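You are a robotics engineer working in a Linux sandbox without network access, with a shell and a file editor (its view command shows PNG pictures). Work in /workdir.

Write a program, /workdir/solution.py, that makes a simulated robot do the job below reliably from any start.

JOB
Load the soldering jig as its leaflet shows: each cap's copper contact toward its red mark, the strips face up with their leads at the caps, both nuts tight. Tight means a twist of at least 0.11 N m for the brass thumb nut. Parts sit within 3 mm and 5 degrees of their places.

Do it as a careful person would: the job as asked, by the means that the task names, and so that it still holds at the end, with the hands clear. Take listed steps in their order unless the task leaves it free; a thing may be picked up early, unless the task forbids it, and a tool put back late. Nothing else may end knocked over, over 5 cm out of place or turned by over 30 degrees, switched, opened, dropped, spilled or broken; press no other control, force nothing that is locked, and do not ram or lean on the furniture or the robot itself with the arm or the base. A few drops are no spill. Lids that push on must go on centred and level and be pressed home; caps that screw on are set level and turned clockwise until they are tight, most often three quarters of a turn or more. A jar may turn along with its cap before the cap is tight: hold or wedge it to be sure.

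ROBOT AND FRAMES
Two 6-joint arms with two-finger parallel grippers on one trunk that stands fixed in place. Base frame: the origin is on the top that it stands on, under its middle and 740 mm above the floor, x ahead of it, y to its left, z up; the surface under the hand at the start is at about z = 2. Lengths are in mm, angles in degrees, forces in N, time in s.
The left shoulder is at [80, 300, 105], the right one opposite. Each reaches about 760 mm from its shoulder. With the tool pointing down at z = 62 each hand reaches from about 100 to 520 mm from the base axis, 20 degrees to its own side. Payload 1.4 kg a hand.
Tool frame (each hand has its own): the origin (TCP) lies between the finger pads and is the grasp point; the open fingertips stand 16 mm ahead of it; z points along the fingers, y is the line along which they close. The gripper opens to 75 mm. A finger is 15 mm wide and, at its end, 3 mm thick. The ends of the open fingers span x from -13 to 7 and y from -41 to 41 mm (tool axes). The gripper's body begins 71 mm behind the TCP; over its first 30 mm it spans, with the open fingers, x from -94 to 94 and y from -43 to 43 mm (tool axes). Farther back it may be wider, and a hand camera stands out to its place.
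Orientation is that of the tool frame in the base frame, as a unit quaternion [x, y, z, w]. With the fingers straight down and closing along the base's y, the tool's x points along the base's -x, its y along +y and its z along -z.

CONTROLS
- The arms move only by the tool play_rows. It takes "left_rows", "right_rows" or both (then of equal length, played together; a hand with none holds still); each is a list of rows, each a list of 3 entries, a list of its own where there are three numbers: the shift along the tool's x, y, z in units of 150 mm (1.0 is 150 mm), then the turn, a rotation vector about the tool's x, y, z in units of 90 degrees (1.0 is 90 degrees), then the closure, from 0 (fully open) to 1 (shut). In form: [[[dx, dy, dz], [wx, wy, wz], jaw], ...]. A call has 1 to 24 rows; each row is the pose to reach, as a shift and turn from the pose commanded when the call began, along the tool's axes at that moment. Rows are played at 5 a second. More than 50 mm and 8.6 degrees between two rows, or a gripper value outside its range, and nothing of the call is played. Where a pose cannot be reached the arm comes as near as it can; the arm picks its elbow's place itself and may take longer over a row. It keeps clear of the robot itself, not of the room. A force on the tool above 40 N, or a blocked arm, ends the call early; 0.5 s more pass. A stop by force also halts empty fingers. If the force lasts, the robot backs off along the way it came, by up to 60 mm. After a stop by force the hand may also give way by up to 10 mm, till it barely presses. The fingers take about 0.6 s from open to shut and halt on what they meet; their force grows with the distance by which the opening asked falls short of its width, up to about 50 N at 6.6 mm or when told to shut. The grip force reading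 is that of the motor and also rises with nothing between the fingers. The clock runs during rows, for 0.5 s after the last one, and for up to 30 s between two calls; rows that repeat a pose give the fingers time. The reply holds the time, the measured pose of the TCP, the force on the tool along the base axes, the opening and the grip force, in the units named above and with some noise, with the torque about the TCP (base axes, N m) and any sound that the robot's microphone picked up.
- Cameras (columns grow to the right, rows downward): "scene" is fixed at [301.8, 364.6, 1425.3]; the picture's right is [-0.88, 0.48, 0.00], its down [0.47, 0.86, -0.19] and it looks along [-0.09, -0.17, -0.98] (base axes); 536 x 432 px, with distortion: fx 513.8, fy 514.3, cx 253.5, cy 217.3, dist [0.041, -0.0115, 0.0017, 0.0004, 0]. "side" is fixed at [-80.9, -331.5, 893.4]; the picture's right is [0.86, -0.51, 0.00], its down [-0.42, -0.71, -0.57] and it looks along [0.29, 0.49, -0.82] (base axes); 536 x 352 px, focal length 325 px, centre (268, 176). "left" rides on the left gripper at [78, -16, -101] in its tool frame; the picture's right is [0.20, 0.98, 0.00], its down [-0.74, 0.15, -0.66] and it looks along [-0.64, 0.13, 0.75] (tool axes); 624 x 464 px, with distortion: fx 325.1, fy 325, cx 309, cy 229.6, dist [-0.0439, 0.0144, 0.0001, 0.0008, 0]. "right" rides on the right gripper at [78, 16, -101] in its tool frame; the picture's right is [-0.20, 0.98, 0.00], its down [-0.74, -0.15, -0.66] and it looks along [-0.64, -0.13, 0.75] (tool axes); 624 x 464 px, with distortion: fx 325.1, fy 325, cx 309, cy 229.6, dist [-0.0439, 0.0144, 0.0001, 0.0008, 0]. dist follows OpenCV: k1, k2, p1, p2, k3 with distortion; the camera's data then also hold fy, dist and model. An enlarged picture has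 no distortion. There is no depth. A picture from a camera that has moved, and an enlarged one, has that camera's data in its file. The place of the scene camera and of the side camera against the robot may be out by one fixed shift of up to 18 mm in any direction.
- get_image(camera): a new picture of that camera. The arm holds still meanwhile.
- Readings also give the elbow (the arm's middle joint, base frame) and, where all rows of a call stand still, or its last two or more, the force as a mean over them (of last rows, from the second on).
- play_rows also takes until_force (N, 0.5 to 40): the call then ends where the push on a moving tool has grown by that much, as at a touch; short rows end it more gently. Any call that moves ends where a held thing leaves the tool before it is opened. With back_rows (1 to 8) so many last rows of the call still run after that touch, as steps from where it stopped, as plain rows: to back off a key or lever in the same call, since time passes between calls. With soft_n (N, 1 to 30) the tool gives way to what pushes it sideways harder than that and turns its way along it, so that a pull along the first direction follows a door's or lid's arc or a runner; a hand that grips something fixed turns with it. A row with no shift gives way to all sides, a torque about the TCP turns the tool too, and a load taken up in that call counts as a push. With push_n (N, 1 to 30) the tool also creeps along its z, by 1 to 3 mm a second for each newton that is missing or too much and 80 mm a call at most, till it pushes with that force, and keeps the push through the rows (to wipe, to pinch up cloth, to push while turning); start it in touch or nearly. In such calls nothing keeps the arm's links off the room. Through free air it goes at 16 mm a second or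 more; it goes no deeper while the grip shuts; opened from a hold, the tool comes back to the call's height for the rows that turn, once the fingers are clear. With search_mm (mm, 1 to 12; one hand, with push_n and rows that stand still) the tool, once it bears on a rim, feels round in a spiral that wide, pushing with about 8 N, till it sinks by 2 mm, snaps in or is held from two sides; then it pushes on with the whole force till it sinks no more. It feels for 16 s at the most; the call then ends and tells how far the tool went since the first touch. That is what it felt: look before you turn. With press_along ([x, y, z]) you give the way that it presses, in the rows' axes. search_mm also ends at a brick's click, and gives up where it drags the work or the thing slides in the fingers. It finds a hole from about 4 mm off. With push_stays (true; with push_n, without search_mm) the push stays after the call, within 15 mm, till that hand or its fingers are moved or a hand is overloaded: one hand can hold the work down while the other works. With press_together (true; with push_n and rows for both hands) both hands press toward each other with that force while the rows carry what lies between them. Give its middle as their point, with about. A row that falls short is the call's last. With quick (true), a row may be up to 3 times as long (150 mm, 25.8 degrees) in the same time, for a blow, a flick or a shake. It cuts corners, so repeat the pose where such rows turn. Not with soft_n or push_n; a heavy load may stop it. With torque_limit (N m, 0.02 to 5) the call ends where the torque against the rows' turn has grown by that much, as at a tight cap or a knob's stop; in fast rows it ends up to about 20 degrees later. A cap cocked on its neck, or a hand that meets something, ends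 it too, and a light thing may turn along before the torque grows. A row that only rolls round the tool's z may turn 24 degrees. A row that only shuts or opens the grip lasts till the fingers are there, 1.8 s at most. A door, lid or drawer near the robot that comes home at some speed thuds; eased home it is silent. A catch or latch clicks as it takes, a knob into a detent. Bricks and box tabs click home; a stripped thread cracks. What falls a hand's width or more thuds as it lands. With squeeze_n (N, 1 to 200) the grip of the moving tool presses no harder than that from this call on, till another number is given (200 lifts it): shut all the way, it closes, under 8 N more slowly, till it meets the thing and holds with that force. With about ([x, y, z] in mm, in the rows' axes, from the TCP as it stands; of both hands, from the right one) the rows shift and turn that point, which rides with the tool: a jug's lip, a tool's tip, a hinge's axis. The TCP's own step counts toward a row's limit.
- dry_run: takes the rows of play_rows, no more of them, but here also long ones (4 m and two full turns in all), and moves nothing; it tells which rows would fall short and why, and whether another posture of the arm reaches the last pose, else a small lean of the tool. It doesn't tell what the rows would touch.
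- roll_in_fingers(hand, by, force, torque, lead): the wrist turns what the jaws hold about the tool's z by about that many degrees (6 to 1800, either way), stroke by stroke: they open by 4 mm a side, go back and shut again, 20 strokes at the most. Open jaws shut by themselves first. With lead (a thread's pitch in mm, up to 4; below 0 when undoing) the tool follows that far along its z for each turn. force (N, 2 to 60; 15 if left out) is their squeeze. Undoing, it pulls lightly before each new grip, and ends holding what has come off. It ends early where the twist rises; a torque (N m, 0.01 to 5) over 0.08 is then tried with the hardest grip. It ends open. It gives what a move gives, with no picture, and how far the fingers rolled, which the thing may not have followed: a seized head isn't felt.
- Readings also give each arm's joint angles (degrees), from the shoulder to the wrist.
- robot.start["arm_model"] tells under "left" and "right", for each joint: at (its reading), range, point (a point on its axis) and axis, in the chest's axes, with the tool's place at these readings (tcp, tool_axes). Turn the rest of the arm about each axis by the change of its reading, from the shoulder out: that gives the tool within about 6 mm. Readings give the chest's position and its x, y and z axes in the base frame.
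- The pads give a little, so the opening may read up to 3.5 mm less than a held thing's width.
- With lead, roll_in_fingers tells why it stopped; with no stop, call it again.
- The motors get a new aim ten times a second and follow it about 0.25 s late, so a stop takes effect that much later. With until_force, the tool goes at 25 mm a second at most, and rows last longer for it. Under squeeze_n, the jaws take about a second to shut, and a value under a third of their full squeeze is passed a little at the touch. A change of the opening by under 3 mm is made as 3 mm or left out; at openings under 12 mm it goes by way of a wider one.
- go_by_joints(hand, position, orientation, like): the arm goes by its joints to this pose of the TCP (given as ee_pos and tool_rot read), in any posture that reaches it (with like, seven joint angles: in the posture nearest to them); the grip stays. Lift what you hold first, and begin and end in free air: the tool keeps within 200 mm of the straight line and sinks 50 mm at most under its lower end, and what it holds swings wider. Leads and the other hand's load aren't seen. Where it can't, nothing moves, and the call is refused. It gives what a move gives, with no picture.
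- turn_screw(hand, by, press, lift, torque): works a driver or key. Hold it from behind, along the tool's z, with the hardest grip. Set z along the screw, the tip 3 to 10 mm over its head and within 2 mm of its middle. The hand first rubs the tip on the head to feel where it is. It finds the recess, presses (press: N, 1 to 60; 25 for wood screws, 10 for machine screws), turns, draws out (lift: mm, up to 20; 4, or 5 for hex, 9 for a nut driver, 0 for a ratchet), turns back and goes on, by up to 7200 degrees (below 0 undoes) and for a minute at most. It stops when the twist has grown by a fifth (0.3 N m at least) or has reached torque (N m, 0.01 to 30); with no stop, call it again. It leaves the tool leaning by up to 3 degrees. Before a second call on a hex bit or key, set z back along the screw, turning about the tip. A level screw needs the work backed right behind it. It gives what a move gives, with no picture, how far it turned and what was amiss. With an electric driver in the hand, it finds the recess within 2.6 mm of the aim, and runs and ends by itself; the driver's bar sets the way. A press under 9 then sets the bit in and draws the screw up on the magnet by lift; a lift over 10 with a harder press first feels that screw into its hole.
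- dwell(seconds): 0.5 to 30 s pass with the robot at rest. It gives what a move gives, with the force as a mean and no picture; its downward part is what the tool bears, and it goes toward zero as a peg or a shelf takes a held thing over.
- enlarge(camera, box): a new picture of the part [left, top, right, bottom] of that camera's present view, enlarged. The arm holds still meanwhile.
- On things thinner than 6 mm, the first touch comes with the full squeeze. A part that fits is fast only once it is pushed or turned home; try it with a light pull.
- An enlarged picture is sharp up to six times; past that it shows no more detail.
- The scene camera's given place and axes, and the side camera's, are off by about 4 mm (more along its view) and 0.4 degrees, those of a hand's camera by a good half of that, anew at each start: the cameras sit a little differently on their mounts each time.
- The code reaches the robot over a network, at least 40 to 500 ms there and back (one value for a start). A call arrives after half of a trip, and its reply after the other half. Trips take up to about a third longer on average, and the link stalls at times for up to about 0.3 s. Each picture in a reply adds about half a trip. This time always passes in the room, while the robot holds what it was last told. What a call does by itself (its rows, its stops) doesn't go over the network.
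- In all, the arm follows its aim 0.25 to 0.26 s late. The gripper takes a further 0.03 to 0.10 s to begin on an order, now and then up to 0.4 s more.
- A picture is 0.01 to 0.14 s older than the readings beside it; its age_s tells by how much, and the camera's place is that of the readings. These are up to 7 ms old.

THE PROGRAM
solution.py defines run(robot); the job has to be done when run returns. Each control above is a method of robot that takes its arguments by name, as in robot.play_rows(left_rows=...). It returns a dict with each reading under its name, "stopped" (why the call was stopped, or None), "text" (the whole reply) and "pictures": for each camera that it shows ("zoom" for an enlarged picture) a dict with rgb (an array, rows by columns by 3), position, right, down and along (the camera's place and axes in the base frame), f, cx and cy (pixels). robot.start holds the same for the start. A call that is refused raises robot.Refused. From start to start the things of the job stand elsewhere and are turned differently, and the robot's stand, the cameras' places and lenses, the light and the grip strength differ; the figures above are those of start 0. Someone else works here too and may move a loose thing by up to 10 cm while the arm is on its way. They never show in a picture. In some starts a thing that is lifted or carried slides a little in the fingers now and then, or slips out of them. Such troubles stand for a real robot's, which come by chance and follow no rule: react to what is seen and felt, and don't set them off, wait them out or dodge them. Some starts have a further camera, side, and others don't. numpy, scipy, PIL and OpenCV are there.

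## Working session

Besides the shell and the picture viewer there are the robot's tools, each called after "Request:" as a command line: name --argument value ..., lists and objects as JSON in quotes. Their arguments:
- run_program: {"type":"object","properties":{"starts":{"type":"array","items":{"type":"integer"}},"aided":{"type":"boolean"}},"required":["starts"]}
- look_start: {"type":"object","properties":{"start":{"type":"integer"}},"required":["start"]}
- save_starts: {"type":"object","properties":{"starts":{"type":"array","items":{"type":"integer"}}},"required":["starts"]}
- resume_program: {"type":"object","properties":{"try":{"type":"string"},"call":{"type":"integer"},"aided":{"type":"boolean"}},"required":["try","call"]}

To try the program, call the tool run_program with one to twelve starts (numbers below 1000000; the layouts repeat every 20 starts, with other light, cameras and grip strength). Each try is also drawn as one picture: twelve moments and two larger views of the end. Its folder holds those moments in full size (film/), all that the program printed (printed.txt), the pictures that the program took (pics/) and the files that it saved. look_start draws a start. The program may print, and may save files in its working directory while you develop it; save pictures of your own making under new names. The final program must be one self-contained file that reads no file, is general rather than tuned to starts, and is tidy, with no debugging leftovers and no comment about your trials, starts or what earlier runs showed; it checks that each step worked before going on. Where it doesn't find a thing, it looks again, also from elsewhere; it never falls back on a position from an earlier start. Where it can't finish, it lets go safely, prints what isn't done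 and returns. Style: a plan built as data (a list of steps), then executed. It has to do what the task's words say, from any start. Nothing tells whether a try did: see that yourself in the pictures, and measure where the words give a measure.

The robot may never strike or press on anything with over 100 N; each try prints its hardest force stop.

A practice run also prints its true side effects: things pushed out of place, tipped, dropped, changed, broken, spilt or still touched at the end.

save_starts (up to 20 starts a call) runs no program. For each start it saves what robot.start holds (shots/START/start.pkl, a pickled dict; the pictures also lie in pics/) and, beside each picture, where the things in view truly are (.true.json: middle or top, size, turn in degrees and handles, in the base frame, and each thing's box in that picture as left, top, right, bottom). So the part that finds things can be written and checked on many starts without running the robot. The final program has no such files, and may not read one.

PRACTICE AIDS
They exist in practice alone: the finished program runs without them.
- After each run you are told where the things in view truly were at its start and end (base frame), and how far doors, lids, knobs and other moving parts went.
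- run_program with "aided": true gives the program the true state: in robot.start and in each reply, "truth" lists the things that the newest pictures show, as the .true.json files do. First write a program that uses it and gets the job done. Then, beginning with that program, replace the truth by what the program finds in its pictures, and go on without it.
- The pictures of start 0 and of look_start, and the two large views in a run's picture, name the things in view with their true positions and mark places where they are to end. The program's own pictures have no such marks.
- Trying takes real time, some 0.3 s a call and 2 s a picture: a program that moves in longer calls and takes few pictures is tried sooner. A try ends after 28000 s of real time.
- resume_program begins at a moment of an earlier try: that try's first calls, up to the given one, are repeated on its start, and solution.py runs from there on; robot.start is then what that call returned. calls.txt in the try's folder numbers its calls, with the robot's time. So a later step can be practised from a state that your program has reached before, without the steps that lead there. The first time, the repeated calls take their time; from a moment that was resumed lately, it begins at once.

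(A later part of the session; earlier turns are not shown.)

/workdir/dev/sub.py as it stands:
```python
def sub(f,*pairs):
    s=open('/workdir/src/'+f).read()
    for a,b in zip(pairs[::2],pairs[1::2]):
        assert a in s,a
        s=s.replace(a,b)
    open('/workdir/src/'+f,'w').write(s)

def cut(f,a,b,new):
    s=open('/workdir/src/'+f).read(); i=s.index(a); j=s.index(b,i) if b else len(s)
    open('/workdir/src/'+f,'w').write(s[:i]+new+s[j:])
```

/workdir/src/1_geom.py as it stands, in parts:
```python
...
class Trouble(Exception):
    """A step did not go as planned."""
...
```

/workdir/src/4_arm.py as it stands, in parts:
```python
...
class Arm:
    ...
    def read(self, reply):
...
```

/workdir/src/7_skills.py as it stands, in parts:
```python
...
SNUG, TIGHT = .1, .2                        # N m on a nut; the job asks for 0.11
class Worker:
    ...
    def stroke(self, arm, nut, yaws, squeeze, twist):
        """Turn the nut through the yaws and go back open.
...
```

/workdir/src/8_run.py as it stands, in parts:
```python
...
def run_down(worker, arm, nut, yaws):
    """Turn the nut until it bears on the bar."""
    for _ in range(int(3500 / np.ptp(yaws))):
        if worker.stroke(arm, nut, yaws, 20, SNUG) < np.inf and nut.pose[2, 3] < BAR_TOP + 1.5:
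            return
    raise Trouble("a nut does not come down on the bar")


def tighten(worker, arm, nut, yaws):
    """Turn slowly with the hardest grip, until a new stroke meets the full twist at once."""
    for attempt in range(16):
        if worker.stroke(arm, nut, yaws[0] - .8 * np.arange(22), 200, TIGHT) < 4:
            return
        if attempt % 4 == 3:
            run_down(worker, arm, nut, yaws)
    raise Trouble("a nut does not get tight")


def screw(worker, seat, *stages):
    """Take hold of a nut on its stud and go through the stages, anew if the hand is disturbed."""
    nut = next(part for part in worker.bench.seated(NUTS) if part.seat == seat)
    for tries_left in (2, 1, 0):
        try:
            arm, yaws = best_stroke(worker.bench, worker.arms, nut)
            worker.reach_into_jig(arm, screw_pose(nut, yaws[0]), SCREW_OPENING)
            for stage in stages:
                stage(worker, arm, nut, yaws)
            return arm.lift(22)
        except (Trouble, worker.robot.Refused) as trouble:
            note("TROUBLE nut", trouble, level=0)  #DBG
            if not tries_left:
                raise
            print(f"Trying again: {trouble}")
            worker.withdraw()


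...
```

Request:
run_program --starts '[60,61,62,63,64,65,66,67,68,69,70,71]' --aided false

```text
start 60: the program ran to its end; ended at 1946 s after 981 calls; force stops 0; side effects: none; picture: runs/043_start60/film.png
truly, at the start (base frame, mm): blue switch cap middle [200.0, 445.0, 8.0], turned -156.0 degrees; short led strip middle [259.0, -114.0, 27.0], turned 180.0 degrees; blue switch cap middle [201.0, 519.0, 8.0], turned 29.0 degrees; short led strip middle [259.0, -145.0, 27.0], turned 180.0 degrees; blue switch cap middle [279.0, 451.0, 8.0], turned 150.0 degrees; short led strip middle [259.0, -176.0, 27.0], turned 180.0 degrees; blue switch cap middle [296.0, 547.0, 8.0], turned 127.0 degrees; short led strip middle [259.0, -207.0, 27.0], turned 180.0 degrees; blue switch cap middle [503.0, 451.0, 8.0], turned 47.0 degrees; short led strip middle [259.0, -238.0, 27.0], turned 180.0 degrees; keeper plate middle [350.0, 346.0, 13.0], turned -3.0 degrees; pressure bar middle [158.0, -35.0, 9.0], turned -88.0 degrees; brass thumb nut middle [367.0, -42.0, 9.0], turned -167.0 degrees; brass thumb nut middle [430.0, -183.0, 9.0], turned 161.0 degrees; scrap tray middle [265.0, -420.0, 16.0], turned -87.0 degrees; jig leaflet middle [546.0, 74.0, 135.0], turned -86.0 degrees
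truly, at the end (base frame, mm): blue switch cap middle [205.0, 88.0, 20.0], turned -180.0 degrees; short led strip middle [296.0, 244.0, 28.0], turned 180.0 degrees; blue switch cap middle [205.0, 36.0, 20.0], turned 180.0 degrees; short led strip middle [296.0, 192.0, 28.0], turned 180.0 degrees; blue switch cap middle [205.0, 140.0, 20.0], turned -180.0 degrees; short led strip middle [296.0, 140.0, 28.0], turned 180.0 degrees; blue switch cap middle [205.0, 192.0, 20.0], turned 180.0 degrees; short led strip middle [297.0, 36.0, 28.0], turned -180.0 degrees; blue switch cap middle [205.0, 244.0, 20.0], turned 180.0 degrees; short led strip middle [296.0, 88.0, 28.0], turned 180.0 degrees; keeper plate middle [198.0, 139.0, 28.0], turned -90.0 degrees; pressure bar middle [260.0, 139.0, 34.0], turned -90.0 degrees; brass thumb nut middle [259.0, 275.0, 47.0], turned 50.0 degrees; brass thumb nut middle [259.0, 5.0, 47.0], turned -57.0 degrees
[936 2222] TROUBLE nut a nut does not get tight
Trying again: a nut does not get tight
[981 2273] ALL DONE

start 61: the program ran to its end; ended at 1933 s after 921 calls; force stops 0; side effects: none; picture: runs/043_start61/film.png
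truly, at the start (base frame, mm): blue switch cap middle [248.0, 337.0, 8.0], turned -152.0 degrees; short led strip middle [309.0, -264.0, 27.0], turned 180.0 degrees; blue switch cap middle [262.0, 408.0, 8.0], turned 165.0 degrees; short led strip middle [309.0, -295.0, 27.0], turned 180.0 degrees; blue switch cap middle [325.0, 324.0, 8.0], turned 164.0 degrees; short led strip middle [309.0, -326.0, 27.0], turned 180.0 degrees; blue switch cap middle [394.0, 413.0, 8.0], turned 33.0 degrees; short led strip middle [309.0, -357.0, 27.0], turned 180.0 degrees; blue switch cap middle [429.0, 287.0, 8.0], turned -92.0 degrees; short led strip middle [309.0, -388.0, 27.0], turned 180.0 degrees; keeper plate middle [365.0, 205.0, 13.0], turned 0.0 degrees; pressure bar middle [374.0, -186.0, 9.0], turned 0.0 degrees; brass thumb nut middle [451.0, -259.0, 9.0], turned -111.0 degrees; brass thumb nut middle [535.0, -280.0, 9.0], turned -147.0 degrees; scrap tray middle [315.0, -570.0, 16.0], turned -87.0 degrees; carton of jig spares middle [580.0, 580.0, 50.0], turned -87.0 degrees
truly, at the end (base frame, mm): blue switch cap middle [255.0, -10.0, 20.0], turned 180.0 degrees; short led strip middle [347.0, 42.0, 28.0], turned -180.0 degrees; blue switch cap middle [255.0, 94.0, 20.0], turned 180.0 degrees; short led strip middle [347.0, -10.0, 28.0], turned -180.0 degrees; blue switch cap middle [255.0, -114.0, 20.0], turned 180.0 degrees; short led strip middle [346.0, 94.0, 28.0], turned -180.0 degrees; blue switch cap middle [255.0, -62.0, 20.0], turned 180.0 degrees; short led strip middle [347.0, -62.0, 28.0], turned 180.0 degrees; blue switch cap middle [255.0, 42.0, 20.0], turned 180.0 degrees; short led strip middle [347.0, -114.0, 28.0], turned 180.0 degrees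; keeper plate middle [248.0, -10.0, 28.0], turned -90.0 degrees; pressure bar middle [310.0, -10.0, 34.0], turned 90.0 degrees; brass thumb nut middle [309.0, 125.0, 47.0], turned -87.0 degrees; brass thumb nut middle [309.0, -145.0, 47.0], turned -11.0 degrees
[921 2013] ALL DONE

start 62: the program ran to its end; ended at 2252 s after 1064 calls; force stops 0; side effects: none; picture: runs/043_start62/film.png
truly, at the start (base frame, mm): blue switch cap middle [198.0, 478.0, 8.0], turned -90.0 degrees; short led strip middle [309.0, -64.0, 27.0], turned 180.0 degrees; blue switch cap middle [193.0, 611.0, 8.0], turned -39.0 degrees; short led strip middle [309.0, -95.0, 27.0], turned 180.0 degrees; blue switch cap middle [393.0, 508.0, 8.0], turned -172.0 degrees; short led strip middle [309.0, -126.0, 27.0], turned 180.0 degrees; blue switch cap middle [271.0, 588.0, 8.0], turned 13.0 degrees; short led strip middle [309.0, -157.0, 27.0], turned 180.0 degrees; blue switch cap middle [561.0, 498.0, 8.0], turned -151.0 degrees; short led strip middle [309.0, -188.0, 27.0], turned 180.0 degrees; keeper plate middle [384.0, 418.0, 13.0], turned 0.0 degrees; pressure bar middle [291.0, -233.0, 9.0], turned -1.0 degrees; brass thumb nut middle [470.0, -136.0, 9.0], turned 91.0 degrees; brass thumb nut middle [553.0, -162.0, 9.0], turned -32.0 degrees; scrap tray middle [315.0, -370.0, 16.0], turned -87.0 degrees; flashlight middle [325.0, -530.0, 71.0], turned -90.0 degrees
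truly, at the end (base frame, mm): blue switch cap middle [255.0, 190.0, 20.0], turned -180.0 degrees; short led strip middle [347.0, 294.0, 28.0], turned -180.0 degrees; blue switch cap middle [255.0, 242.0, 20.0], turned 179.0 degrees; short led strip middle [347.0, 242.0, 28.0], turned -180.0 degrees; blue switch cap middle [255.0, 86.0, 20.0], turned -179.0 degrees; short led strip middle [346.0, 190.0, 28.0], turned 180.0 degrees; blue switch cap middle [255.0, 138.0, 20.0], turned 180.0 degrees; short led strip middle [347.0, 86.0, 28.0], turned -180.0 degrees; blue switch cap middle [255.0, 294.0, 20.0], turned -180.0 degrees; short led strip middle [347.0, 138.0, 28.0], turned -180.0 degrees; keeper plate middle [248.0, 189.0, 28.0], turned -90.0 degrees; pressure bar middle [308.0, 190.0, 34.0], turned 90.0 degrees; brass thumb nut middle [309.0, 325.0, 47.0], turned -174.0 degrees; brass thumb nut middle [309.0, 55.0, 47.0], turned -26.0 degrees
Trying again: the left arm stopped: stopped in row 7 (left hand): the held thing left the tool; the commanded pose is now the measured one
[214  651] TROUBLE cap the left arm stopped: stopped in row 7 (left hand): the held thing left the tool; the commanded pose is now the measured one
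Trying again: the fingers do not hold the cap
[256  719] TROUBLE cap the fingers do not hold the cap
[1064 2331] ALL DONE

start 63: the program ran to its end; ended at 2180 s after 993 calls; force stops 0; side effects: none; picture: runs/043_start63/film.png
truly, at the start (base frame, mm): blue switch cap middle [240.0, 440.0, 8.0], turned -150.0 degrees; short led strip middle [309.0, -114.0, 27.0], turned 180.0 degrees; blue switch cap middle [278.0, 514.0, 8.0], turned 16.0 degrees; short led strip middle [309.0, -145.0, 27.0], turned 180.0 degrees; blue switch cap middle [322.0, 444.0, 8.0], turned 162.0 degrees; short led strip middle [309.0, -176.0, 27.0], turned 180.0 degrees; blue switch cap middle [503.0, 479.0, 8.0], turned -12.0 degrees; short led strip middle [309.0, -207.0, 27.0], turned 180.0 degrees; blue switch cap middle [422.0, 484.0, 8.0], turned 124.0 degrees; short led strip middle [309.0, -238.0, 27.0], turned 180.0 degrees; keeper plate middle [367.0, 345.0, 13.0], turned -7.0 degrees; pressure bar middle [363.0, -52.0, 9.0], turned 0.0 degrees; brass thumb nut middle [434.0, -156.0, 9.0], turned 177.0 degrees; brass thumb nut middle [545.0, -273.0, 9.0], turned -76.0 degrees; scrap tray middle [315.0, -420.0, 16.0], turned -87.0 degrees; reflector middle [325.0, -580.0, 144.0], turned -90.0 degrees
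truly, at the end (base frame, mm): blue switch cap middle [255.0, 88.0, 20.0], turned -179.0 degrees; short led strip middle [346.0, 244.0, 28.0], turned 180.0 degrees; blue switch cap middle [255.0, 36.0, 20.0], turned 180.0 degrees; short led strip middle [346.0, 192.0, 28.0], turned -180.0 degrees; blue switch cap middle [255.0, 140.0, 20.0], turned -180.0 degrees; short led strip middle [346.0, 140.0, 28.0], turned -180.0 degrees; blue switch cap middle [255.0, 244.0, 20.0], turned -180.0 degrees; short led strip middle [347.0, 36.0, 28.0], turned -180.0 degrees; blue switch cap middle [255.0, 192.0, 20.0], turned -180.0 degrees; short led strip middle [346.0, 88.0, 28.0], turned -180.0 degrees; keeper plate middle [248.0, 139.0, 28.0], turned -90.0 degrees; pressure bar middle [310.0, 140.0, 34.0], turned -90.0 degrees; brass thumb nut middle [309.0, 275.0, 47.0], turned 0.0 degrees; brass thumb nut middle [309.0, 5.0, 47.0], turned -60.0 degrees
[993 2137] ALL DONE

start 64: the program ran to its end; ended at 1721 s after 930 calls; force stops 0; side effects: none; picture: runs/043_start64/film.png
truly, at the start (base frame, mm): blue switch cap middle [198.0, 437.0, 8.0], turned -154.0 degrees; short led strip middle [259.0, -114.0, 27.0], turned 180.0 degrees; blue switch cap middle [145.0, 517.0, 8.0], turned 65.0 degrees; short led strip middle [259.0, -145.0, 27.0], turned 180.0 degrees; blue switch cap middle [274.0, 424.0, 8.0], turned 169.0 degrees; short led strip middle [259.0, -176.0, 27.0], turned 180.0 degrees; blue switch cap middle [247.0, 519.0, 8.0], turned -129.0 degrees; short led strip middle [259.0, -207.0, 27.0], turned 180.0 degrees; blue switch cap middle [369.0, 440.0, 8.0], turned 121.0 degrees; short led strip middle [259.0,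 -238.0, 27.0], turned 180.0 degrees; keeper plate middle [315.0, 355.0, 13.0], turned 0.0 degrees; pressure bar middle [311.0, -39.0, 9.0], turned -1.0 degrees; brass thumb nut middle [382.0, -164.0, 9.0], turned 109.0 degrees; brass thumb nut middle [446.0, -117.0, 9.0], turned -19.0 degrees; scrap tray middle [265.0, -420.0, 16.0], turned -87.0 degrees; jig leaflet middle [584.0, 140.0, 135.0], turned -90.0 degrees
truly, at the end (base frame, mm): blue switch cap middle [205.0, 36.0, 20.0], turned 180.0 degrees; short led strip middle [296.0, 244.0, 28.0], turned 180.0 degrees; blue switch cap middle [205.0, 140.0, 20.0], turned -180.0 degrees; short led strip middle [296.0, 192.0, 28.0], turned 180.0 degrees; blue switch cap middle [205.0, 192.0, 20.0], turned 180.0 degrees; short led strip middle [296.0, 140.0, 28.0], turned -180.0 degrees; blue switch cap middle [205.0, 88.0, 20.0], turned 180.0 degrees; short led strip middle [297.0, 36.0, 28.0], turned 180.0 degrees; blue switch cap middle [205.0, 244.0, 20.0], turned 180.0 degrees; short led strip middle [296.0, 88.0, 28.0], turned -180.0 degrees; keeper plate middle [198.0, 139.0, 28.0], turned -90.0 degrees; pressure bar middle [260.0, 139.0, 34.0], turned -90.0 degrees; brass thumb nut middle [259.0, 275.0, 47.0], turned 138.0 degrees; brass thumb nut middle [259.0, 5.0, 47.0], turned 117.0 degrees
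[930 1818] ALL DONE

start 65: the program ran to its end; ended at 1994 s after 997 calls; force stops 0; side effects: none; picture: runs/043_start65/film.png
truly, at the start (base frame, mm): blue switch cap middle [236.0, 286.0, 8.0], turned 116.0 degrees; short led strip middle [310.0, -264.0, 27.0], turned 180.0 degrees; blue switch cap middle [192.0, 379.0, 8.0], turned -113.0 degrees; short led strip middle [310.0, -295.0, 27.0], turned 180.0 degrees; blue switch cap middle [363.0, 301.0, 8.0], turned 178.0 degrees; short led strip middle [310.0, -326.0, 27.0], turned 180.0 degrees; blue switch cap middle [277.0, 392.0, 8.0], turned 67.0 degrees; short led strip middle [310.0, -357.0, 27.0], turned 180.0 degrees; blue switch cap middle [449.0, 329.0, 8.0], turned -77.0 degrees; short led strip middle [310.0, -388.0, 27.0], turned 180.0 degrees; keeper plate middle [365.0, 205.0, 13.0], turned 0.0 degrees; pressure bar middle [346.0, -202.0, 9.0], turned 8.0 degrees; brass thumb nut middle [498.0, -279.0, 9.0], turned 81.0 degrees; brass thumb nut middle [599.0, -342.0, 9.0], turned 120.0 degrees; scrap tray middle [315.0, -570.0, 16.0], turned -87.0 degrees; carton of jig spares middle [580.0, 580.0, 50.0], turned -87.0 degrees
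truly, at the end (base frame, mm): blue switch cap middle [255.0, 42.0, 20.0], turned -180.0 degrees; short led strip middle [346.0, 94.0, 28.0], turned -180.0 degrees; blue switch cap middle [255.0, -10.0, 20.0], turned -180.0 degrees; short led strip middle [347.0, -10.0, 28.0], turned -180.0 degrees; blue switch cap middle [255.0, -114.0, 20.0], turned -179.0 degrees; short led strip middle [346.0, 42.0, 28.0], turned 180.0 degrees; blue switch cap middle [255.0, 94.0, 20.0], turned 179.0 degrees; short led strip middle [347.0, -62.0, 28.0], turned -180.0 degrees; blue switch cap middle [255.0, -62.0, 20.0], turned -179.0 degrees; short led strip middle [347.0, -114.0, 28.0], turned -180.0 degrees; keeper plate middle [248.0, -11.0, 28.0], turned -90.0 degrees; pressure bar middle [308.0, -10.0, 34.0], turned 90.0 degrees; brass thumb nut middle [309.0, 125.0, 47.0], turned -73.0 degrees; brass thumb nut middle [309.0, -145.0, 47.0], turned -134.0 degrees
Trying again: the nut is not where it was
[647 1235] TROUBLE nut the nut is not where it was
[997 2145] ALL DONE

start 66: the program ran to its end; ended at 2279 s after 1171 calls; force stops 0; side effects: none; picture: runs/043_start66/film.png
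truly, at the start (base frame, mm): blue switch cap middle [195.0, 521.0, 8.0], turned -130.0 degrees; short led strip middle [309.0, -64.0, 27.0], turned 180.0 degrees; blue switch cap middle [270.0, 558.0, 8.0], turned 145.0 degrees; short led strip middle [309.0, -95.0, 27.0], turned 180.0 degrees; blue switch cap middle [357.0, 487.0, 8.0], turned 169.0 degrees; short led strip middle [309.0, -126.0, 27.0], turned 180.0 degrees; blue switch cap middle [452.0, 609.0, 8.0], turned -10.0 degrees; short led strip middle [309.0, -157.0, 27.0], turned 180.0 degrees; blue switch cap middle [443.0, 489.0, 8.0], turned -13.0 degrees; short led strip middle [309.0, -188.0, 27.0], turned 180.0 degrees; keeper plate middle [365.0, 405.0, 13.0], turned 0.0 degrees; pressure bar middle [232.0, 7.0, 9.0], turned -4.0 degrees; brass thumb nut middle [437.0, -34.0, 9.0], turned -17.0 degrees; brass thumb nut middle [451.0, -180.0, 9.0], turned -50.0 degrees; scrap tray middle [315.0, -370.0, 16.0], turned -87.0 degrees; reflector middle [325.0, -530.0, 144.0], turned -90.0 degrees
truly, at the end (base frame, mm): blue switch cap middle [255.0, 138.0, 20.0], turned 180.0 degrees; short led strip middle [347.0, 294.0, 28.0], turned 180.0 degrees; blue switch cap middle [255.0, 242.0, 20.0], turned -180.0 degrees; short led strip middle [346.0, 242.0, 28.0], turned -180.0 degrees; blue switch cap middle [255.0, 190.0, 20.0], turned 179.0 degrees; short led strip middle [347.0, 190.0, 28.0], turned -180.0 degrees; blue switch cap middle [255.0, 294.0, 20.0], turned 179.0 degrees; short led strip middle [347.0, 86.0, 28.0], turned -180.0 degrees; blue switch cap middle [255.0, 86.0, 20.0], turned 178.0 degrees; short led strip middle [346.0, 138.0, 28.0], turned -180.0 degrees; keeper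 plate middle [248.0, 190.0, 28.0], turned -90.0 degrees; pressure bar middle [310.0, 190.0, 34.0], turned 90.0 degrees; brass thumb nut middle [309.0, 325.0, 47.0], turned -123.0 degrees; brass thumb nut middle [309.0, 55.0, 47.0], turned -108.0 degrees
Trying again: the fingers met something beside the cap
[212  647] TROUBLE cap the fingers met something beside the cap
Trying again: the fingers met something beside the cap
[251  707] TROUBLE cap the fingers met something beside the cap
Trying again: the fingers met something beside the cap
[291  770] TROUBLE cap the fingers met something beside the cap
Trying again: the cap did not go into its place
[404  985] TROUBLE cap the cap did not go into its place
[1171 2385] ALL DONE

start 67: the program ran to its end; ended at 2243 s after 1024 calls; force stops 0; side effects: none; picture: runs/043_start67/film.png
truly, at the start (base frame, mm): blue switch cap middle [251.0, 300.0, 8.0], turned -176.0 degrees; short led strip middle [309.0, -264.0, 27.0], turned 180.0 degrees; blue switch cap middle [202.0, 372.0, 8.0], turned -77.0 degrees; short led strip middle [309.0, -295.0, 27.0], turned 180.0 degrees; blue switch cap middle [317.0, 316.0, 8.0], turned 180.0 degrees; short led strip middle [309.0, -326.0, 27.0], turned 180.0 degrees; blue switch cap middle [324.0, 400.0, 8.0], turned -89.0 degrees; short led strip middle [309.0, -357.0, 27.0], turned 180.0 degrees; blue switch cap middle [396.0, 316.0, 8.0], turned -40.0 degrees; short led strip middle [309.0, -388.0, 27.0], turned 180.0 degrees; keeper plate middle [359.0, 202.0, 13.0], turned 1.0 degrees; pressure bar middle [361.0, -186.0, 9.0], turned -2.0 degrees; brass thumb nut middle [560.0, -246.0, 9.0], turned 58.0 degrees; brass thumb nut middle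 [576.0, -361.0, 9.0], turned -82.0 degrees; scrap tray middle [315.0, -570.0, 16.0], turned -87.0 degrees; carton of jig spares middle [580.0, 580.0, 50.0], turned -87.0 degrees
truly, at the end (base frame, mm): blue switch cap middle [255.0, -10.0, 20.0], turned -180.0 degrees; short led strip middle [346.0, 42.0, 28.0], turned -180.0 degrees; blue switch cap middle [255.0, 94.0, 20.0], turned 180.0 degrees; short led strip middle [347.0, -114.0, 28.0], turned -180.0 degrees; blue switch cap middle [255.0, -62.0, 20.0], turned 180.0 degrees; short led strip middle [346.0, 94.0, 28.0], turned -180.0 degrees; blue switch cap middle [255.0, 42.0, 20.0], turned -180.0 degrees; short led strip middle [347.0, -62.0, 28.0], turned -180.0 degrees; blue switch cap middle [255.0, -114.0, 20.0], turned -180.0 degrees; short led strip middle [347.0, -10.0, 28.0], turned -180.0 degrees; keeper plate middle [248.0, -10.0, 28.0], turned -90.0 degrees; pressure bar middle [309.0, -10.0, 34.0], turned 90.0 degrees; brass thumb nut middle [309.0, 125.0, 47.0], turned -176.0 degrees; brass thumb nut middle [309.0, -145.0, 47.0], turned 71.0 degrees
Trying again: the cap is not where it was
[153  521] TROUBLE cap the cap is not where it was
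[1024 2308] ALL DONE

start 68: the program ran to its end; ended at 2295 s after 1173 calls; force stops 0; side effects: none; picture: runs/043_start68/film.png
truly, at the start (base frame, mm): blue switch cap middle [190.0, 440.0, 8.0], turned -150.0 degrees; short led strip middle [259.0, -114.0, 27.0], turned 180.0 degrees; blue switch cap middle [236.0, 514.0, 8.0], turned 150.0 degrees; short led strip middle [259.0, -145.0, 27.0], turned 180.0 degrees; blue switch cap middle [270.0, 438.0, 8.0], turned 170.0 degrees; short led strip middle [259.0, -176.0, 27.0], turned 180.0 degrees; blue switch cap middle [371.0, 442.0, 8.0], turned -75.0 degrees; short led strip middle [259.0, -207.0, 27.0], turned 180.0 degrees; blue switch cap middle [526.0, 436.0, 8.0], turned -106.0 degrees; short led strip middle [259.0, -238.0, 27.0], turned 180.0 degrees; keeper plate middle [310.0, 353.0, 13.0], turned -3.0 degrees; pressure bar middle [315.0, -58.0, 9.0], turned 0.0 degrees; brass thumb nut middle [409.0, -123.0, 9.0], turned -120.0 degrees; brass thumb nut middle [591.0, -219.0, 9.0], turned 164.0 degrees; scrap tray middle [265.0, -420.0, 16.0], turned -87.0 degrees; jig leaflet middle [579.0, 128.0, 135.0], turned -89.0 degrees
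truly, at the end (base frame, mm): blue switch cap middle [205.0, 36.0, 20.0], turned 180.0 degrees; short led strip middle [297.0, 244.0, 28.0], turned 180.0 degrees; blue switch cap middle [205.0, 140.0, 20.0], turned 180.0 degrees; short led strip middle [296.0, 192.0, 28.0], turned -180.0 degrees; blue switch cap middle [205.0, 192.0, 20.0], turned 179.0 degrees; short led strip middle [296.0, 140.0, 28.0], turned -180.0 degrees; blue switch cap middle [205.0, 88.0, 20.0], turned 179.0 degrees; short led strip middle [296.0, 88.0, 28.0], turned 180.0 degrees; blue switch cap middle [205.0, 244.0, 20.0], turned 179.0 degrees; short led strip middle [297.0, 36.0, 28.0], turned -180.0 degrees; keeper plate middle [198.0, 140.0, 28.0], turned -90.0 degrees; pressure bar middle [260.0, 140.0, 34.0], turned -90.0 degrees; brass thumb nut middle [259.0, 275.0, 47.0], turned 170.0 degrees; brass thumb nut middle [259.0, 5.0, 47.0], turned -28.0 degrees
Trying again: the cap did not go into its place
[279  787] TROUBLE cap the cap did not go into its place
Trying again: the right arm stopped: stopped in row 5 (right hand): the held thing left the tool; the commanded pose is now the measured one
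[753 1456] TROUBLE nut the right arm stopped: stopped in row 5 (right hand): the held thing left the tool; the commanded pose is now the measured one
Trying again: the right arm stopped: stopped in row 5 (right hand): the held thing left the tool; the commanded pose is now the measured one
[858 1612] TROUBLE nut the right arm stopped: stopped in row 5 (right hand): the held thing left the tool; the commanded pose is now the measured one
[1173 2369] ALL DONE

start 69: the program ran to its end; ended at 1894 s after 941 calls; force stops 0; side effects: none; picture: runs/043_start69/film.png
truly, at the start (base frame, mm): blue switch cap middle [252.0, 458.0, 8.0], turned -154.0 degrees; short led strip middle [309.0, -114.0, 27.0], turned 180.0 degrees; blue switch cap middle [306.0, 535.0, 8.0], turned -119.0 degrees; short led strip middle [309.0, -145.0, 27.0], turned 180.0 degrees; blue switch cap middle [349.0, 467.0, 8.0], turned 172.0 degrees; short led strip middle [309.0, -176.0, 27.0], turned 180.0 degrees; blue switch cap middle [480.0, 519.0, 8.0], turned 94.0 degrees; short led strip middle [309.0, -207.0, 27.0], turned 180.0 degrees; blue switch cap middle [453.0, 439.0, 8.0], turned -71.0 degrees; short led strip middle [309.0, -238.0, 27.0], turned 180.0 degrees; keeper plate middle [366.0, 356.0, 13.0], turned 4.0 degrees; pressure bar middle [371.0, -40.0, 9.0], turned 6.0 degrees; brass thumb nut middle [436.0, -201.0, 9.0], turned -8.0 degrees; brass thumb nut middle [497.0, -239.0, 9.0], turned 16.0 degrees; scrap tray middle [315.0, -420.0, 16.0], turned -87.0 degrees; reflector middle [325.0, -580.0, 144.0], turned -90.0 degrees
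truly, at the end (base frame, mm): blue switch cap middle [255.0, 36.0, 20.0], turned 180.0 degrees; short led strip middle [346.0, 244.0, 28.0], turned 180.0 degrees; blue switch cap middle [255.0, 88.0, 20.0], turned 180.0 degrees; short led strip middle [346.0, 192.0, 28.0], turned -180.0 degrees; blue switch cap middle [255.0, 140.0, 20.0], turned 180.0 degrees; short led strip middle [346.0, 140.0, 28.0], turned -180.0 degrees; blue switch cap middle [255.0, 244.0, 20.0], turned -180.0 degrees; short led strip middle [347.0, 36.0, 28.0], turned -180.0 degrees; blue switch cap middle [255.0, 192.0, 20.0], turned 180.0 degrees; short led strip middle [346.0, 88.0, 28.0], turned -180.0 degrees; keeper plate middle [248.0, 140.0, 28.0], turned -90.0 degrees; pressure bar middle [310.0, 140.0, 34.0], turned -90.0 degrees; brass thumb nut middle [309.0, 275.0, 47.0], turned -80.0 degrees; brass thumb nut middle [309.0, 5.0, 47.0], turned 52.0 degrees
[941 1879] ALL DONE

start 70: the program ran to its end; ended at 1937 s after 1002 calls; force stops 0; side effects: none; picture: runs/043_start70/film.png
truly, at the start (base frame, mm): blue switch cap middle [240.0, 390.0, 8.0], turned -150.0 degrees; short led strip middle [309.0, -164.0, 27.0], turned 180.0 degrees; blue switch cap middle [238.0, 503.0, 8.0], turned 99.0 degrees; short led strip middle [309.0, -195.0, 27.0], turned 180.0 degrees; blue switch cap middle [305.0, 385.0, 8.0], turned 179.0 degrees; short led strip middle [309.0, -226.0, 27.0], turned 180.0 degrees; blue switch cap middle [324.0, 451.0, 8.0], turned -124.0 degrees; short led strip middle [309.0, -257.0, 27.0], turned 180.0 degrees; blue switch cap middle [512.0, 395.0, 8.0], turned -62.0 degrees; short led strip middle [309.0, -288.0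, 27.0], turned 180.0 degrees; keeper plate middle [371.0, 300.0, 13.0], turned 1.0 degrees; pressure bar middle [470.0, 59.0, 9.0], turned 88.0 degrees; brass thumb nut middle [456.0, -178.0, 9.0], turned -73.0 degrees; brass thumb nut middle [522.0, -197.0, 9.0], turned -69.0 degrees; scrap tray middle [315.0, -470.0, 16.0], turned -87.0 degrees; jig leaflet middle [634.0, 90.0, 135.0], turned -90.0 degrees
truly, at the end (base frame, mm): blue switch cap middle [255.0, -14.0, 20.0], turned 180.0 degrees; short led strip middle [347.0, 142.0, 28.0], turned -180.0 degrees; blue switch cap middle [255.0, 194.0, 20.0], turned -180.0 degrees; short led strip middle [347.0, 38.0, 28.0], turned -180.0 degrees; blue switch cap middle [255.0, 38.0, 20.0], turned 180.0 degrees; short led strip middle [347.0, 194.0, 28.0], turned 180.0 degrees; blue switch cap middle [255.0, 90.0, 20.0], turned 180.0 degrees; short led strip middle [347.0, -14.0, 28.0], turned -180.0 degrees; blue switch cap middle [255.0, 142.0, 20.0], turned 177.0 degrees; short led strip middle [346.0, 90.0, 28.0], turned -180.0 degrees; keeper plate middle [249.0, 90.0, 28.0], turned -90.0 degrees; pressure bar middle [310.0, 90.0, 34.0], turned 90.0 degrees; brass thumb nut middle [309.0, 225.0, 47.0], turned -165.0 degrees; brass thumb nut middle [309.0, -45.0, 47.0], turned 75.0 degrees
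Trying again: the fingers met something beside the pressure bar
[544 1052] TROUBLE pressure bar the fingers met something beside the pressure bar
Trying again: the fingers met something beside the pressure bar
[575 1082] TROUBLE pressure bar the fingers met something beside the pressure bar
[1002 1985] ALL DONE

start 71: the program ran to its end; ended at 1965 s after 994 calls; force stops 0; side effects: none; picture: runs/043_start71/film.png
truly, at the start (base frame, mm): blue switch cap middle [256.0, 280.0, 8.0], turned 42.0 degrees; short led strip middle [309.0, -264.0, 27.0], turned 180.0 degrees; blue switch cap middle [257.0, 356.0, 8.0], turned 108.0 degrees; short led strip middle [309.0, -295.0, 27.0], turned 180.0 degrees; blue switch cap middle [333.0, 295.0, 8.0], turned 29.0 degrees; short led strip middle [309.0, -326.0, 27.0], turned 180.0 degrees; blue switch cap middle [327.0, 386.0, 8.0], turned 67.0 degrees; short led strip middle [309.0, -357.0, 27.0], turned 180.0 degrees; blue switch cap middle [563.0, 265.0, 8.0], turned -157.0 degrees; short led strip middle [309.0, -388.0, 27.0], turned 180.0 degrees; keeper plate middle [362.0, 194.0, 13.0], turned -4.0 degrees; pressure bar middle [363.0, -199.0, 9.0], turned 0.0 degrees; brass thumb nut middle [447.0, -288.0, 9.0], turned 63.0 degrees; brass thumb nut middle [498.0, -352.0, 9.0], turned 111.0 degrees; scrap tray middle [315.0, -570.0, 16.0], turned -87.0 degrees; jig leaflet middle [633.0, -72.0, 135.0], turned -90.0 degrees
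truly, at the end (base frame, mm): blue switch cap middle [255.0, 42.0, 20.0], turned 180.0 degrees; short led strip middle [347.0, 42.0, 28.0], turned -180.0 degrees; blue switch cap middle [255.0, -62.0, 20.0], turned 180.0 degrees; short led strip middle [347.0, -114.0, 28.0], turned -180.0 degrees; blue switch cap middle [255.0, -114.0, 20.0], turned -179.0 degrees; short led strip middle [346.0, 94.0, 28.0], turned -180.0 degrees; blue switch cap middle [255.0, 94.0, 20.0], turned 179.0 degrees; short led strip middle [347.0, -62.0, 28.0], turned -180.0 degrees; blue switch cap middle [255.0, -10.0, 20.0], turned -180.0 degrees; short led strip middle [347.0, -10.0, 28.0], turned -180.0 degrees; keeper plate middle [249.0, -10.0, 28.0], turned -90.0 degrees; pressure bar middle [310.0, -10.0, 34.0], turned 90.0 degrees; brass thumb nut middle [309.0, 125.0, 47.0], turned 32.0 degrees; brass thumb nut middle [309.0, -145.0, 47.0], turned -132.0 degrees
[994 2072] ALL DONE
```

```bash
cd /workdir; cp -r src src_old7; awk '/# run the left nut down and tighten/,0' runs/043_start60/notes.txt | grep -v -E "settle|route|learnt|inspected" | cut -c1-200 | head -90
```

```text
[801 1757] # run the left nut down and tighten it
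[804 1762]     jig seen [ 0.06 -0.28  0.09] [-0.47  0.08  0.09] 0.93 640
[808 1786]     stroke 0.1 146.03 False [-0.56  0.85 -1.02] 24.4 [ 3.7  1.4 -3.8] -0.03 0.09 41.02 
[812 1805]    STOPPED left stopped in row 6 (left hand): the torque grew by the amount asked; the commanded pose is now the measured one []
[812 1805]     stroke 0.1 24.36 True [-1.02  0.52  0.03] 24.6 [-1.5  1.3  0.3] -0.01 -0.05 40.61 
[817 1827]     stroke 0.2 15.76 False [-0.73 -0.57  0.44] 24.6 [-2.7  1.9  2.5] 0.02 0.22 40.6 
[821 1856]    STOPPED left stopped in row 15 (left hand): the torque grew by the amount asked; the commanded pose is now the measured one []
[821 1856]     stroke 0.2 9.68 True [-0.8  -0.41  0.13] 24.4 [-0.1  1.3  1.3] -0.05 0.02 40.6 
[826 1868]    STOPPED left stopped in row 4 (left hand): the torque grew by the amount asked; the commanded pose is now the measured one []
[826 1868]     stroke 0.2 1.15 True [-1.3  -0.77 -0.52] 24.6 [-0.2 -0.1 -0.3] -0.08 0.03 40.6 
[830 1873] == checkpoint 830 run the left nut down and tighten it
[830 1873] # tighten the right nut
[833 1878]     jig seen [ 0.   -0.25 -0.34] [ 0.21 -0.21 -0.33] 0.8 738
[838 1896]    STOPPED left stopped in row 10 (left hand): the torque grew by the amount asked; the commanded pose is now the measured one []
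[838 1896]     stroke 0.2 5.15 True [ 0.35 -0.75  0.57] 24.1 [0.8 0.6 0.4] -0.02 0.06 40.6 
[843 1914]    STOPPED left stopped in row 11 (left hand): the torque grew by the amount asked; the commanded pose is now the measured one []
[843 1914]     stroke 0.2 5.85 True [-0.7  -0.77 -0.25] 24.1 [ 3.3 -4.4  2.8] -0.07 0.03 40.6 
[848 1933]    STOPPED left stopped in row 10 (left hand): the torque grew by the amount asked; the commanded pose is now the measured one []
[848 1933]     stroke 0.2 5.85 True [-0.04 -0.77 -0.71] 24.1 [-0.4 -0.3 -0.8] -0.1 0.04 40.6 
[853 1952]    STOPPED left stopped in row 11 (left hand): the torque grew by the amount asked; the commanded pose is now the measured one []
[853 1952]     stroke 0.2 6.42 True [-0.63 -0.64 -0.41] 24.1 [ 2.4 -2.4  2.9] -0.07 0.0 40.6 
[858 1963]    STOPPED left stopped in row 4 (left hand): the torque grew by the amount asked; the commanded pose is now the measured one []
[858 1963]     stroke 0.1 7.69 True [-0.29 -0.07 -0.45] 24.6 [ 2.1 -2.6  4.2] -0.04 -0.18 40.6 
[863 1983]    STOPPED left stopped in row 12 (left hand): the torque grew by the amount asked; the commanded pose is now the measured one []
[863 1983]     stroke 0.2 6.64 True [-0.92 -0.67 -0.45] 24.1 [ 1.4 -0.8  0.8] -0.07 0.07 40.6 
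[868 2006]    STOPPED left stopped in row 11 (left hand): the torque grew by the amount asked; the commanded pose is now the measured one []
[868 2006]     stroke 0.2 6.64 True [-0.26 -0.65 -0.23] 24.1 [0.  0.  0.9] -0.07 0.01 40.6 
[873 2026]    STOPPED left stopped in row 12 (left hand): the torque grew by the amount asked; the commanded pose is now the measured one []
[873 2026]     stroke 0.2 7.22 True [-1.18 -0.75  0.12] 24.1 [-0.3 -0.7  0.2] -0.05 0.03 40.6 
[878 2046]    STOPPED left stopped in row 12 (left hand): the torque grew by the amount asked; the commanded pose is now the measured one []
[878 2046]     stroke 0.2 7.34 True [-0.02 -0.72 -0.55] 24.1 [ 0.1  0.5 -0.3] -0.06 0.05 40.6 
[883 2055]    STOPPED left stopped in row 4 (left hand): the torque grew by the amount asked; the commanded pose is now the measured one []
[883 2055]     stroke 0.1 9.99 True [-0.24 -0.03  0.32] 24.6 [ 3.2 -3.2  3.3] -0.07 -0.13 40.6 
[888 2071]    STOPPED left stopped in row 14 (left hand): the torque grew by the amount asked; the commanded pose is now the measured one []
[888 2071]     stroke 0.2 8.37 True [-1.08 -0.66  0.23] 24.1 [ 2.3 -1.3  1.4] -0.07 -0.06 40.6 
[893 2088]    STOPPED left stopped in row 14 (left hand): the torque grew by the amount asked; the commanded pose is now the measured one []
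[893 2088]     stroke 0.2 8.37 True [ 0.32 -0.92 -0.87] 24.1 [ 1.4 -1.   1.1] -0.06 0.05 40.6 
[898 2106]    STOPPED left stopped in row 14 (left hand): the torque grew by the amount asked; the commanded pose is now the measured one []
[898 2106]     stroke 0.2 8.84 True [-1.06 -0.71 -0.69] 24.1 [ 0.9 -0.4 -0.6] -0.07 0.06 40.6 
[903 2125]    STOPPED left stopped in row 15 (left hand): the torque grew by the amount asked; the commanded pose is now the measured one []
[903 2125]     stroke 0.2 9.18 True [-0.41 -0.89 -0.73] 24.1 [-0.5  0.3 -0.7] -0.06 -0.01 40.6 
[908 2134]    STOPPED left stopped in row 4 (left hand): the torque grew by the amount asked; the commanded pose is now the measured one []
[908 2134]     stroke 0.1 11.26 True [-0.8   0.1  -0.34] 24.6 [ 2.6 -2.9  3. ] 0.0 -0.17 40.6 
[913 2150]    STOPPED left stopped in row 17 (left hand): the torque grew by the amount asked; the commanded pose is now the measured one []
[913 2150]     stroke 0.2 9.99 True [-1.27 -0.69 -0.1 ] 24.1 [0.2 0.5 0. ] -0.02 0.1 40.6 
[918 2169]    STOPPED left stopped in row 16 (left hand): the torque grew by the amount asked; the commanded pose is now the measured one []
[918 2169]     stroke 0.2 10.56 True [-0.48 -0.62 -0.16] 24.1 [ 2.2 -2.8  2.1] -0.07 0.02 40.6 
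[923 2190]    STOPPED left stopped in row 17 (left hand): the torque grew by the amount asked; the commanded pose is now the measured one []
[923 2190]     stroke 0.2 11.14 True [-0.63 -0.5  -0.32] 24.1 [ 1.6 -1.9  2.1] -0.09 0.06 40.6 
[928 2210]    STOPPED left stopped in row 18 (left hand): the torque grew by the amount asked; the commanded pose is now the measured one []
[928 2210]     stroke 0.2 12.07 True [-0.58 -0.74 -0.17] 24.1 [ 2.2 -1.7  2.1] -0.03 0.05 40.6 
[933 2219]    STOPPED left stopped in row 4 (left hand): the torque grew by the amount asked; the commanded pose is now the measured one []
[933 2219]     stroke 0.1 12.64 True [-0.27 -0.52  0.36] 24.4 [ 3.5 -3.4  4. ] -0.05 -0.15 40.6 
[936 2222] TROUBLE nut a nut does not get tight
[946 2235]     jig seen [-0.13 -0.06 -0.89] [ 0.24 -0.14 -0.25] 0.8 737
[950 2242]    STOPPED left stopped in row 4 (left hand): the torque grew by the amount asked; the commanded pose is now the measured one []
[950 2242]     stroke 0.2 0.45 True [ 0.03 -0.51  0.9 ] 24.6 [ 1.5 -1.1 -0.1] -0.03 0.03 40.6 
[954 2245] == checkpoint 954 tighten the right nut
[954 2245] # try the left nut again
[957 2249]     jig seen [ 0.14 -0.37  0.1 ] [-0.38  0.13  0.07] 0.93 643
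[961 2257]    STOPPED left stopped in row 5 (left hand): the torque grew by the amount asked; the commanded pose is now the measured one []
[961 2257]     stroke 0.2 1.62 True [ 0.24 -0.46 -0.9 ] 24.6 [-0.2 -0.5  0.1] -0.02 0.04 40.6 
[965 2260] == checkpoint 965 try the left nut again
[965 2260] # draw the hands back and check the loaded jig
[981 2273] == checkpoint 981 draw the hands back and check the loaded jig
[981 2273] ALL DONE
```

```bash
cd /workdir && python3 - <<'E'
exec(open('dev/sub.py').read())
cut('8_run.py','def tighten(','def screw(','''def tighten(worker, arm, nut, yaws):
    """Turn slowly with the hardest grip, until the nut withstands the twist at once or thrice in a row."""
    withstood = 0
    for attempt in range(16):
        turned = worker.stroke(arm, nut, yaws[0] - .8 * np.arange(22), 200, TIGHT)
        withstood = withstood + 1 if turned < np.inf else 0
        if turned < 4 or withstood == 3:
            return
        if attempt % 4 == 3 and not withstood:
            run_down(worker, arm, nut, yaws)
    raise Trouble("a nut does not get tight")


''')
E
f(){ awk -v a=$2 -v b=$3 '{n=substr($1,2)+0} n>=a&&n<=b' runs/043_start$1/notes.txt | grep -v -E "$4route|learnt|inspected|spotted (strip|nut|keeper|upturned)|collar|plain" | cut -c1-190; echo; }; f 66 195 215; f 66 238 252 "spotted|";  f 66 280 292 "spotted|"; f 66 315 410 "spotted|down|settle|"; f 70 530 612 "spotted|down|"
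```

```text
[195  620]       settle [-0.95  0.37  0.21] [-0.14 -0.1   0.08]
[196  622]       down 1.2 -0.29 [ 0.18 -0.43  1.09]
[197  623]       down 2.4 0.62 [ 0.39 -0.12  8.29]
[197  623]     rim [-0.88  0.84  1.96] [-0.06  0.3   0.16] [ 0.39 -0.12  8.29]
[198  626]       settle [0.44 0.3  0.57] [ 0.01 -0.07  0.13]
[200  632]     entered [-1.   -0.01  0.  ] 8 [-3.    1.25 -0.94] [ 0.43  0.47 -0.33] [1.32 0.57 4.56] 
[202  634] == checkpoint 202 cap
[202  635] move cap 4 left 2.13 [197.59 420.03   2.3 ] 0.0 to [  0. 104.  14.] 12.6 [-0.26  0.  ]
[205  639]     looked cap [ 1.53 -0.99  1.  ] [0.09 0.02 0.9 ] 0.78 96
[208  642]     looked cap [ 1.02 -0.3   0.91] [ 0.32  0.41 -0.38] 0.95 347
[210  644]       settle [-1.28 -0.5  -1.42] [-0.4   0.24  0.15]
[211  646]       settle [ 0.74  0.81 -0.08] [ 0.14 -0.22  0.18]
[212  647]     at grasp [-2.4  -0.15 -3.55] [ 0.36 -0.32 -0.01] [3.83 1.77 5.2 ]
[212  647] TROUBLE cap the fingers met something beside the cap

[238  691] move cap 4 left 8.13 [197.6  420.01   2.27] 0.0 to [  0. 104.  14.] 12.6 [-0.26  0.  ]
[243  698]     looked cap [ 2.73 -1.95 -0.34] [0.12 0.04 0.99] 0.76 90
[246  700]     looked cap [0.24 0.44 2.24] [ 0.36  0.39 -0.42] 0.93 343
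[248  702]       settle [-1.61 -0.72 -1.99] [-0.38  0.41  0.12]
[249  705]       settle [1.15 0.4  1.94] [ 0.06 -0.13  0.08]
[250  706]       settle [ 0.14  0.1  -0.26] [-0.11 -0.11  0.01]
[251  707]     at grasp [-1.42  0.26 -3.14] [ 0.25 -0.38 -0.19] [3.31 1.35 5.67]
[251  707] TROUBLE cap the fingers met something beside the cap

[282  757]     looked cap [ 2.58 -1.17  0.17] [0.05 0.02 0.2 ] 0.76 90
[285  759]     looked cap [ 0.4  -0.38  1.3 ] [0.34 0.31 0.25] 0.94 349
[287  763]       settle [1.24 1.33 1.46] [ 0.26 -0.39 -0.03]
[288  765]       settle [-2.09 -2.05 -2.99] [-0.55  0.41  0.14]
[289  767]       settle [-1.05 -1.72 -1.68] [-0.3   0.31  0.27]
[290  769]       settle [-0.05  0.33  1.03] [-0.11  0.04  0.01]
[291  770]     at grasp [-3.61 -0.89 -3.29] [ 0.46 -0.83 -0.12] [2.1  0.56 4.45]
[291  770] TROUBLE cap the fingers met something beside the cap

[317  808] move cap 4 left 18.43 [197.6  420.02   2.28] 0.0 to [  0. 104.  14.] 12.6 [-0.5  0. ]
[322  817]     looked cap [ 1.89 -0.43  0.46] [ 0.24 -0.09  0.14] 0.74 99
[325  819]     looked cap [ 0.87 -1.27  0.63] [-0.2  0.5  0.4] 0.87 297
[332  830]     at grasp [-1.   -1.3  -0.82] [ 0.22 -0.26 -0.1 ] [-0.22 -0.09  1.23]
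[333  832]     gripped 12.1 29.1 [-1.39 -0.75 -0.01] [ 0.11 -0.31 -0.17]
[338  843]     jig seen [0.84 0.02 0.47] [ 0.02 -0.07 -0.03] 0.84 408
[339  844]     held [ 1.05  0.07 -0.84] [0.34 0.13 0.56] 0.78 197
[342  847]     rim [-0.16  0.11  1.91] [ 0.16  0.01 -0.26] [-0.27  0.75  7.19]
[346  860]     entered [1.   0.01 0.  ] 8 [ 1.45 -0.06  2.27] [ 0.07 -0.53 -0.03] [ 1.67  1.09 13.47] 
[349  864]     jig seen [ 0.72 -0.22 -0.02] [ 0.01 -0.18 -0.07] 0.85 429
[350  865]     held [ 0.85 -0.37 -1.87] [0.04 0.38 0.06] 0.64 161
[353  870]     rim [-0.65  0.64  0.91] [0.13 0.21 0.17] [-1.51 -0.5   5.  ]
[356  881]     entered [1.   0.01 0.  ] 8 [1.46 0.04 2.36] [-0.28 -0.26  0.04] [1.05 0.52 9.22] 
[359  885]     jig seen [0.29 0.35 0.12] [-0.04 -0.02  0.17] 0.84 439
[360  886]     held [ 1.77 -0.14 -3.  ] [ 0.3   0.87 -0.07] 0.8 208
[365  896]     rim [-0.16 -0.14  2.11] [-0.04  0.17 -0.25] [ 0.01  0.86 10.68]
[368  910]     entered [1.   0.01 0.  ] 8 [4.58 0.83 2.52] [-0.28 -1.11  0.36] [ 1.46 -0.27 12.08] 
[371  914]     jig seen [-0.07 -0.61 -0.16] [ 0.03 -0.01 -0.19] 0.87 436
[372  914]     held [ 1.53 -0.52 -2.97] [0.18 0.53 0.52] 0.66 172
[376  921]     rim [0.58 1.08 1.29] [ 0.12 -0.12 -0.  ] [0.09 0.95 7.89]
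[379  933]     entered [1.   0.01 0.  ] 8 [ 2.09 -1.44  2.21] [-0.21 -0.46  0.  ] [ 1.48  2.09 12.99] 
[382  936]     jig seen [-0.13 -0.44  0.04] [ 0.    0.   -0.07] 0.87 437
[383  937]     held [ 1.32 -0.32 -2.42] [0.1  0.66 0.22] 0.61 158
[387  945]     rim [0.46 0.33 1.49] [-0.06  0.11  0.03] [1.46 1.9  8.75]
[390  959]     entered [1.   0.01 0.  ] 8 [ 5.31 -0.32  2.11] [-0.54 -1.36  0.28] [ 2.62  0.99 12.95] 
[393  963]     jig seen [0.37 1.4  0.12] [ 0.04 -0.1   0.23] 0.86 451
[394  964]     held [ 0.81 -0.36 -1.86] [ 0.08  0.99 -0.42] 0.59 149
[399  971]     rim [ 0.18 -0.25  1.08] [-0.12 -0.22  0.23] [ 1.37  2.97 12.95]
[403  984]     entered [1.   0.01 0.  ] 8 [ 1.4  -1.3   2.06] [-0.35 -0.15  0.21] [1.   0.79 9.5 ] 
[404  985] TROUBLE cap the cap did not go into its place

[533 1040] move pressure bar 0 left 6.39 [215.09 -31.57   1.34] 0.0 to [54.  -0.  26.6] 14 [0. 0.]
[539 1047]     looked pressure bar [-1.9   3.07 -0.84] [0.11 0.2  0.07] 0.79 168
[541 1049]     looked pressure bar [-0.92  4.03  0.26] [ 0.02 -0.03  0.09] 0.7 165
[543 1051]       settle [ 0.97 -0.34  0.43] [-0.05 -0.1   0.15]
[544 1052]     at grasp [ 0.78 -1.74 -7.82] [-0.13  0.15  0.16] [ 1.86 -1.75 10.74]
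[544 1052] TROUBLE pressure bar the fingers met something beside the pressure bar
[548 1058] == checkpoint 548 pressure bar
[564 1070] move pressure bar 0 left 8.8 [215.14 -31.61   1.26] 0.0 to [54.  -0.  26.6] 14 [0. 0.]
[570 1078]     looked pressure bar [0.75 0.43 1.29] [-0.06 -0.31  0.13] 0.85 185
[572 1079]     looked pressure bar [ 0.71  1.77 -0.06] [0.02 0.03 0.16] 0.75 174
[574 1082]       settle [ 0.02 -0.65  0.04] [0.02 0.01 0.12]
[575 1082]     at grasp [ 0.94  0.7  -5.31] [-0.28  0.67 -0.06] [ 2.38  0.15 12.78]
[575 1082] TROUBLE pressure bar the fingers met something beside the pressure bar
[579 1090] == checkpoint 579 pressure bar
[595 1101] move pressure bar 0 right 10.46 [215.13 -31.61   1.27] 0.0 to [54.  -0.  26.6] 14 [-0.5  0. ]
[601 1110]     looked pressure bar [0.01 7.72 0.1 ] [ 0.23 -0.07  0.12] 0.91 208
[603 1111]     looked pressure bar [-0.54  9.05  2.46] [-0.33  0.16 -0.19] 0.88 218
[605 1114]       settle [ 0.03 -0.23 -0.15] [-0.02  0.09  0.02]
[606 1115]     at grasp [-0.15  0.14 -0.46] [-0.04  0.23 -0.05] [2.93 1.76 0.32]
[607 1116]     gripped 13.2 50.1 [-0.08  0.25 -0.52] [-0.1   0.17  0.05]
[611 1122]     jig seen [ 0.51 -0.65 -0.17] [-0.03  0.01 -0.03] 0.86 778
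[612 1122]     holes [-0.04  1.07 -0.01] 20 1.0
[612 1122]     held [-0.85 -0.14  0.72] [ 0.22 -0.77 -0.38] 0.97 230
```

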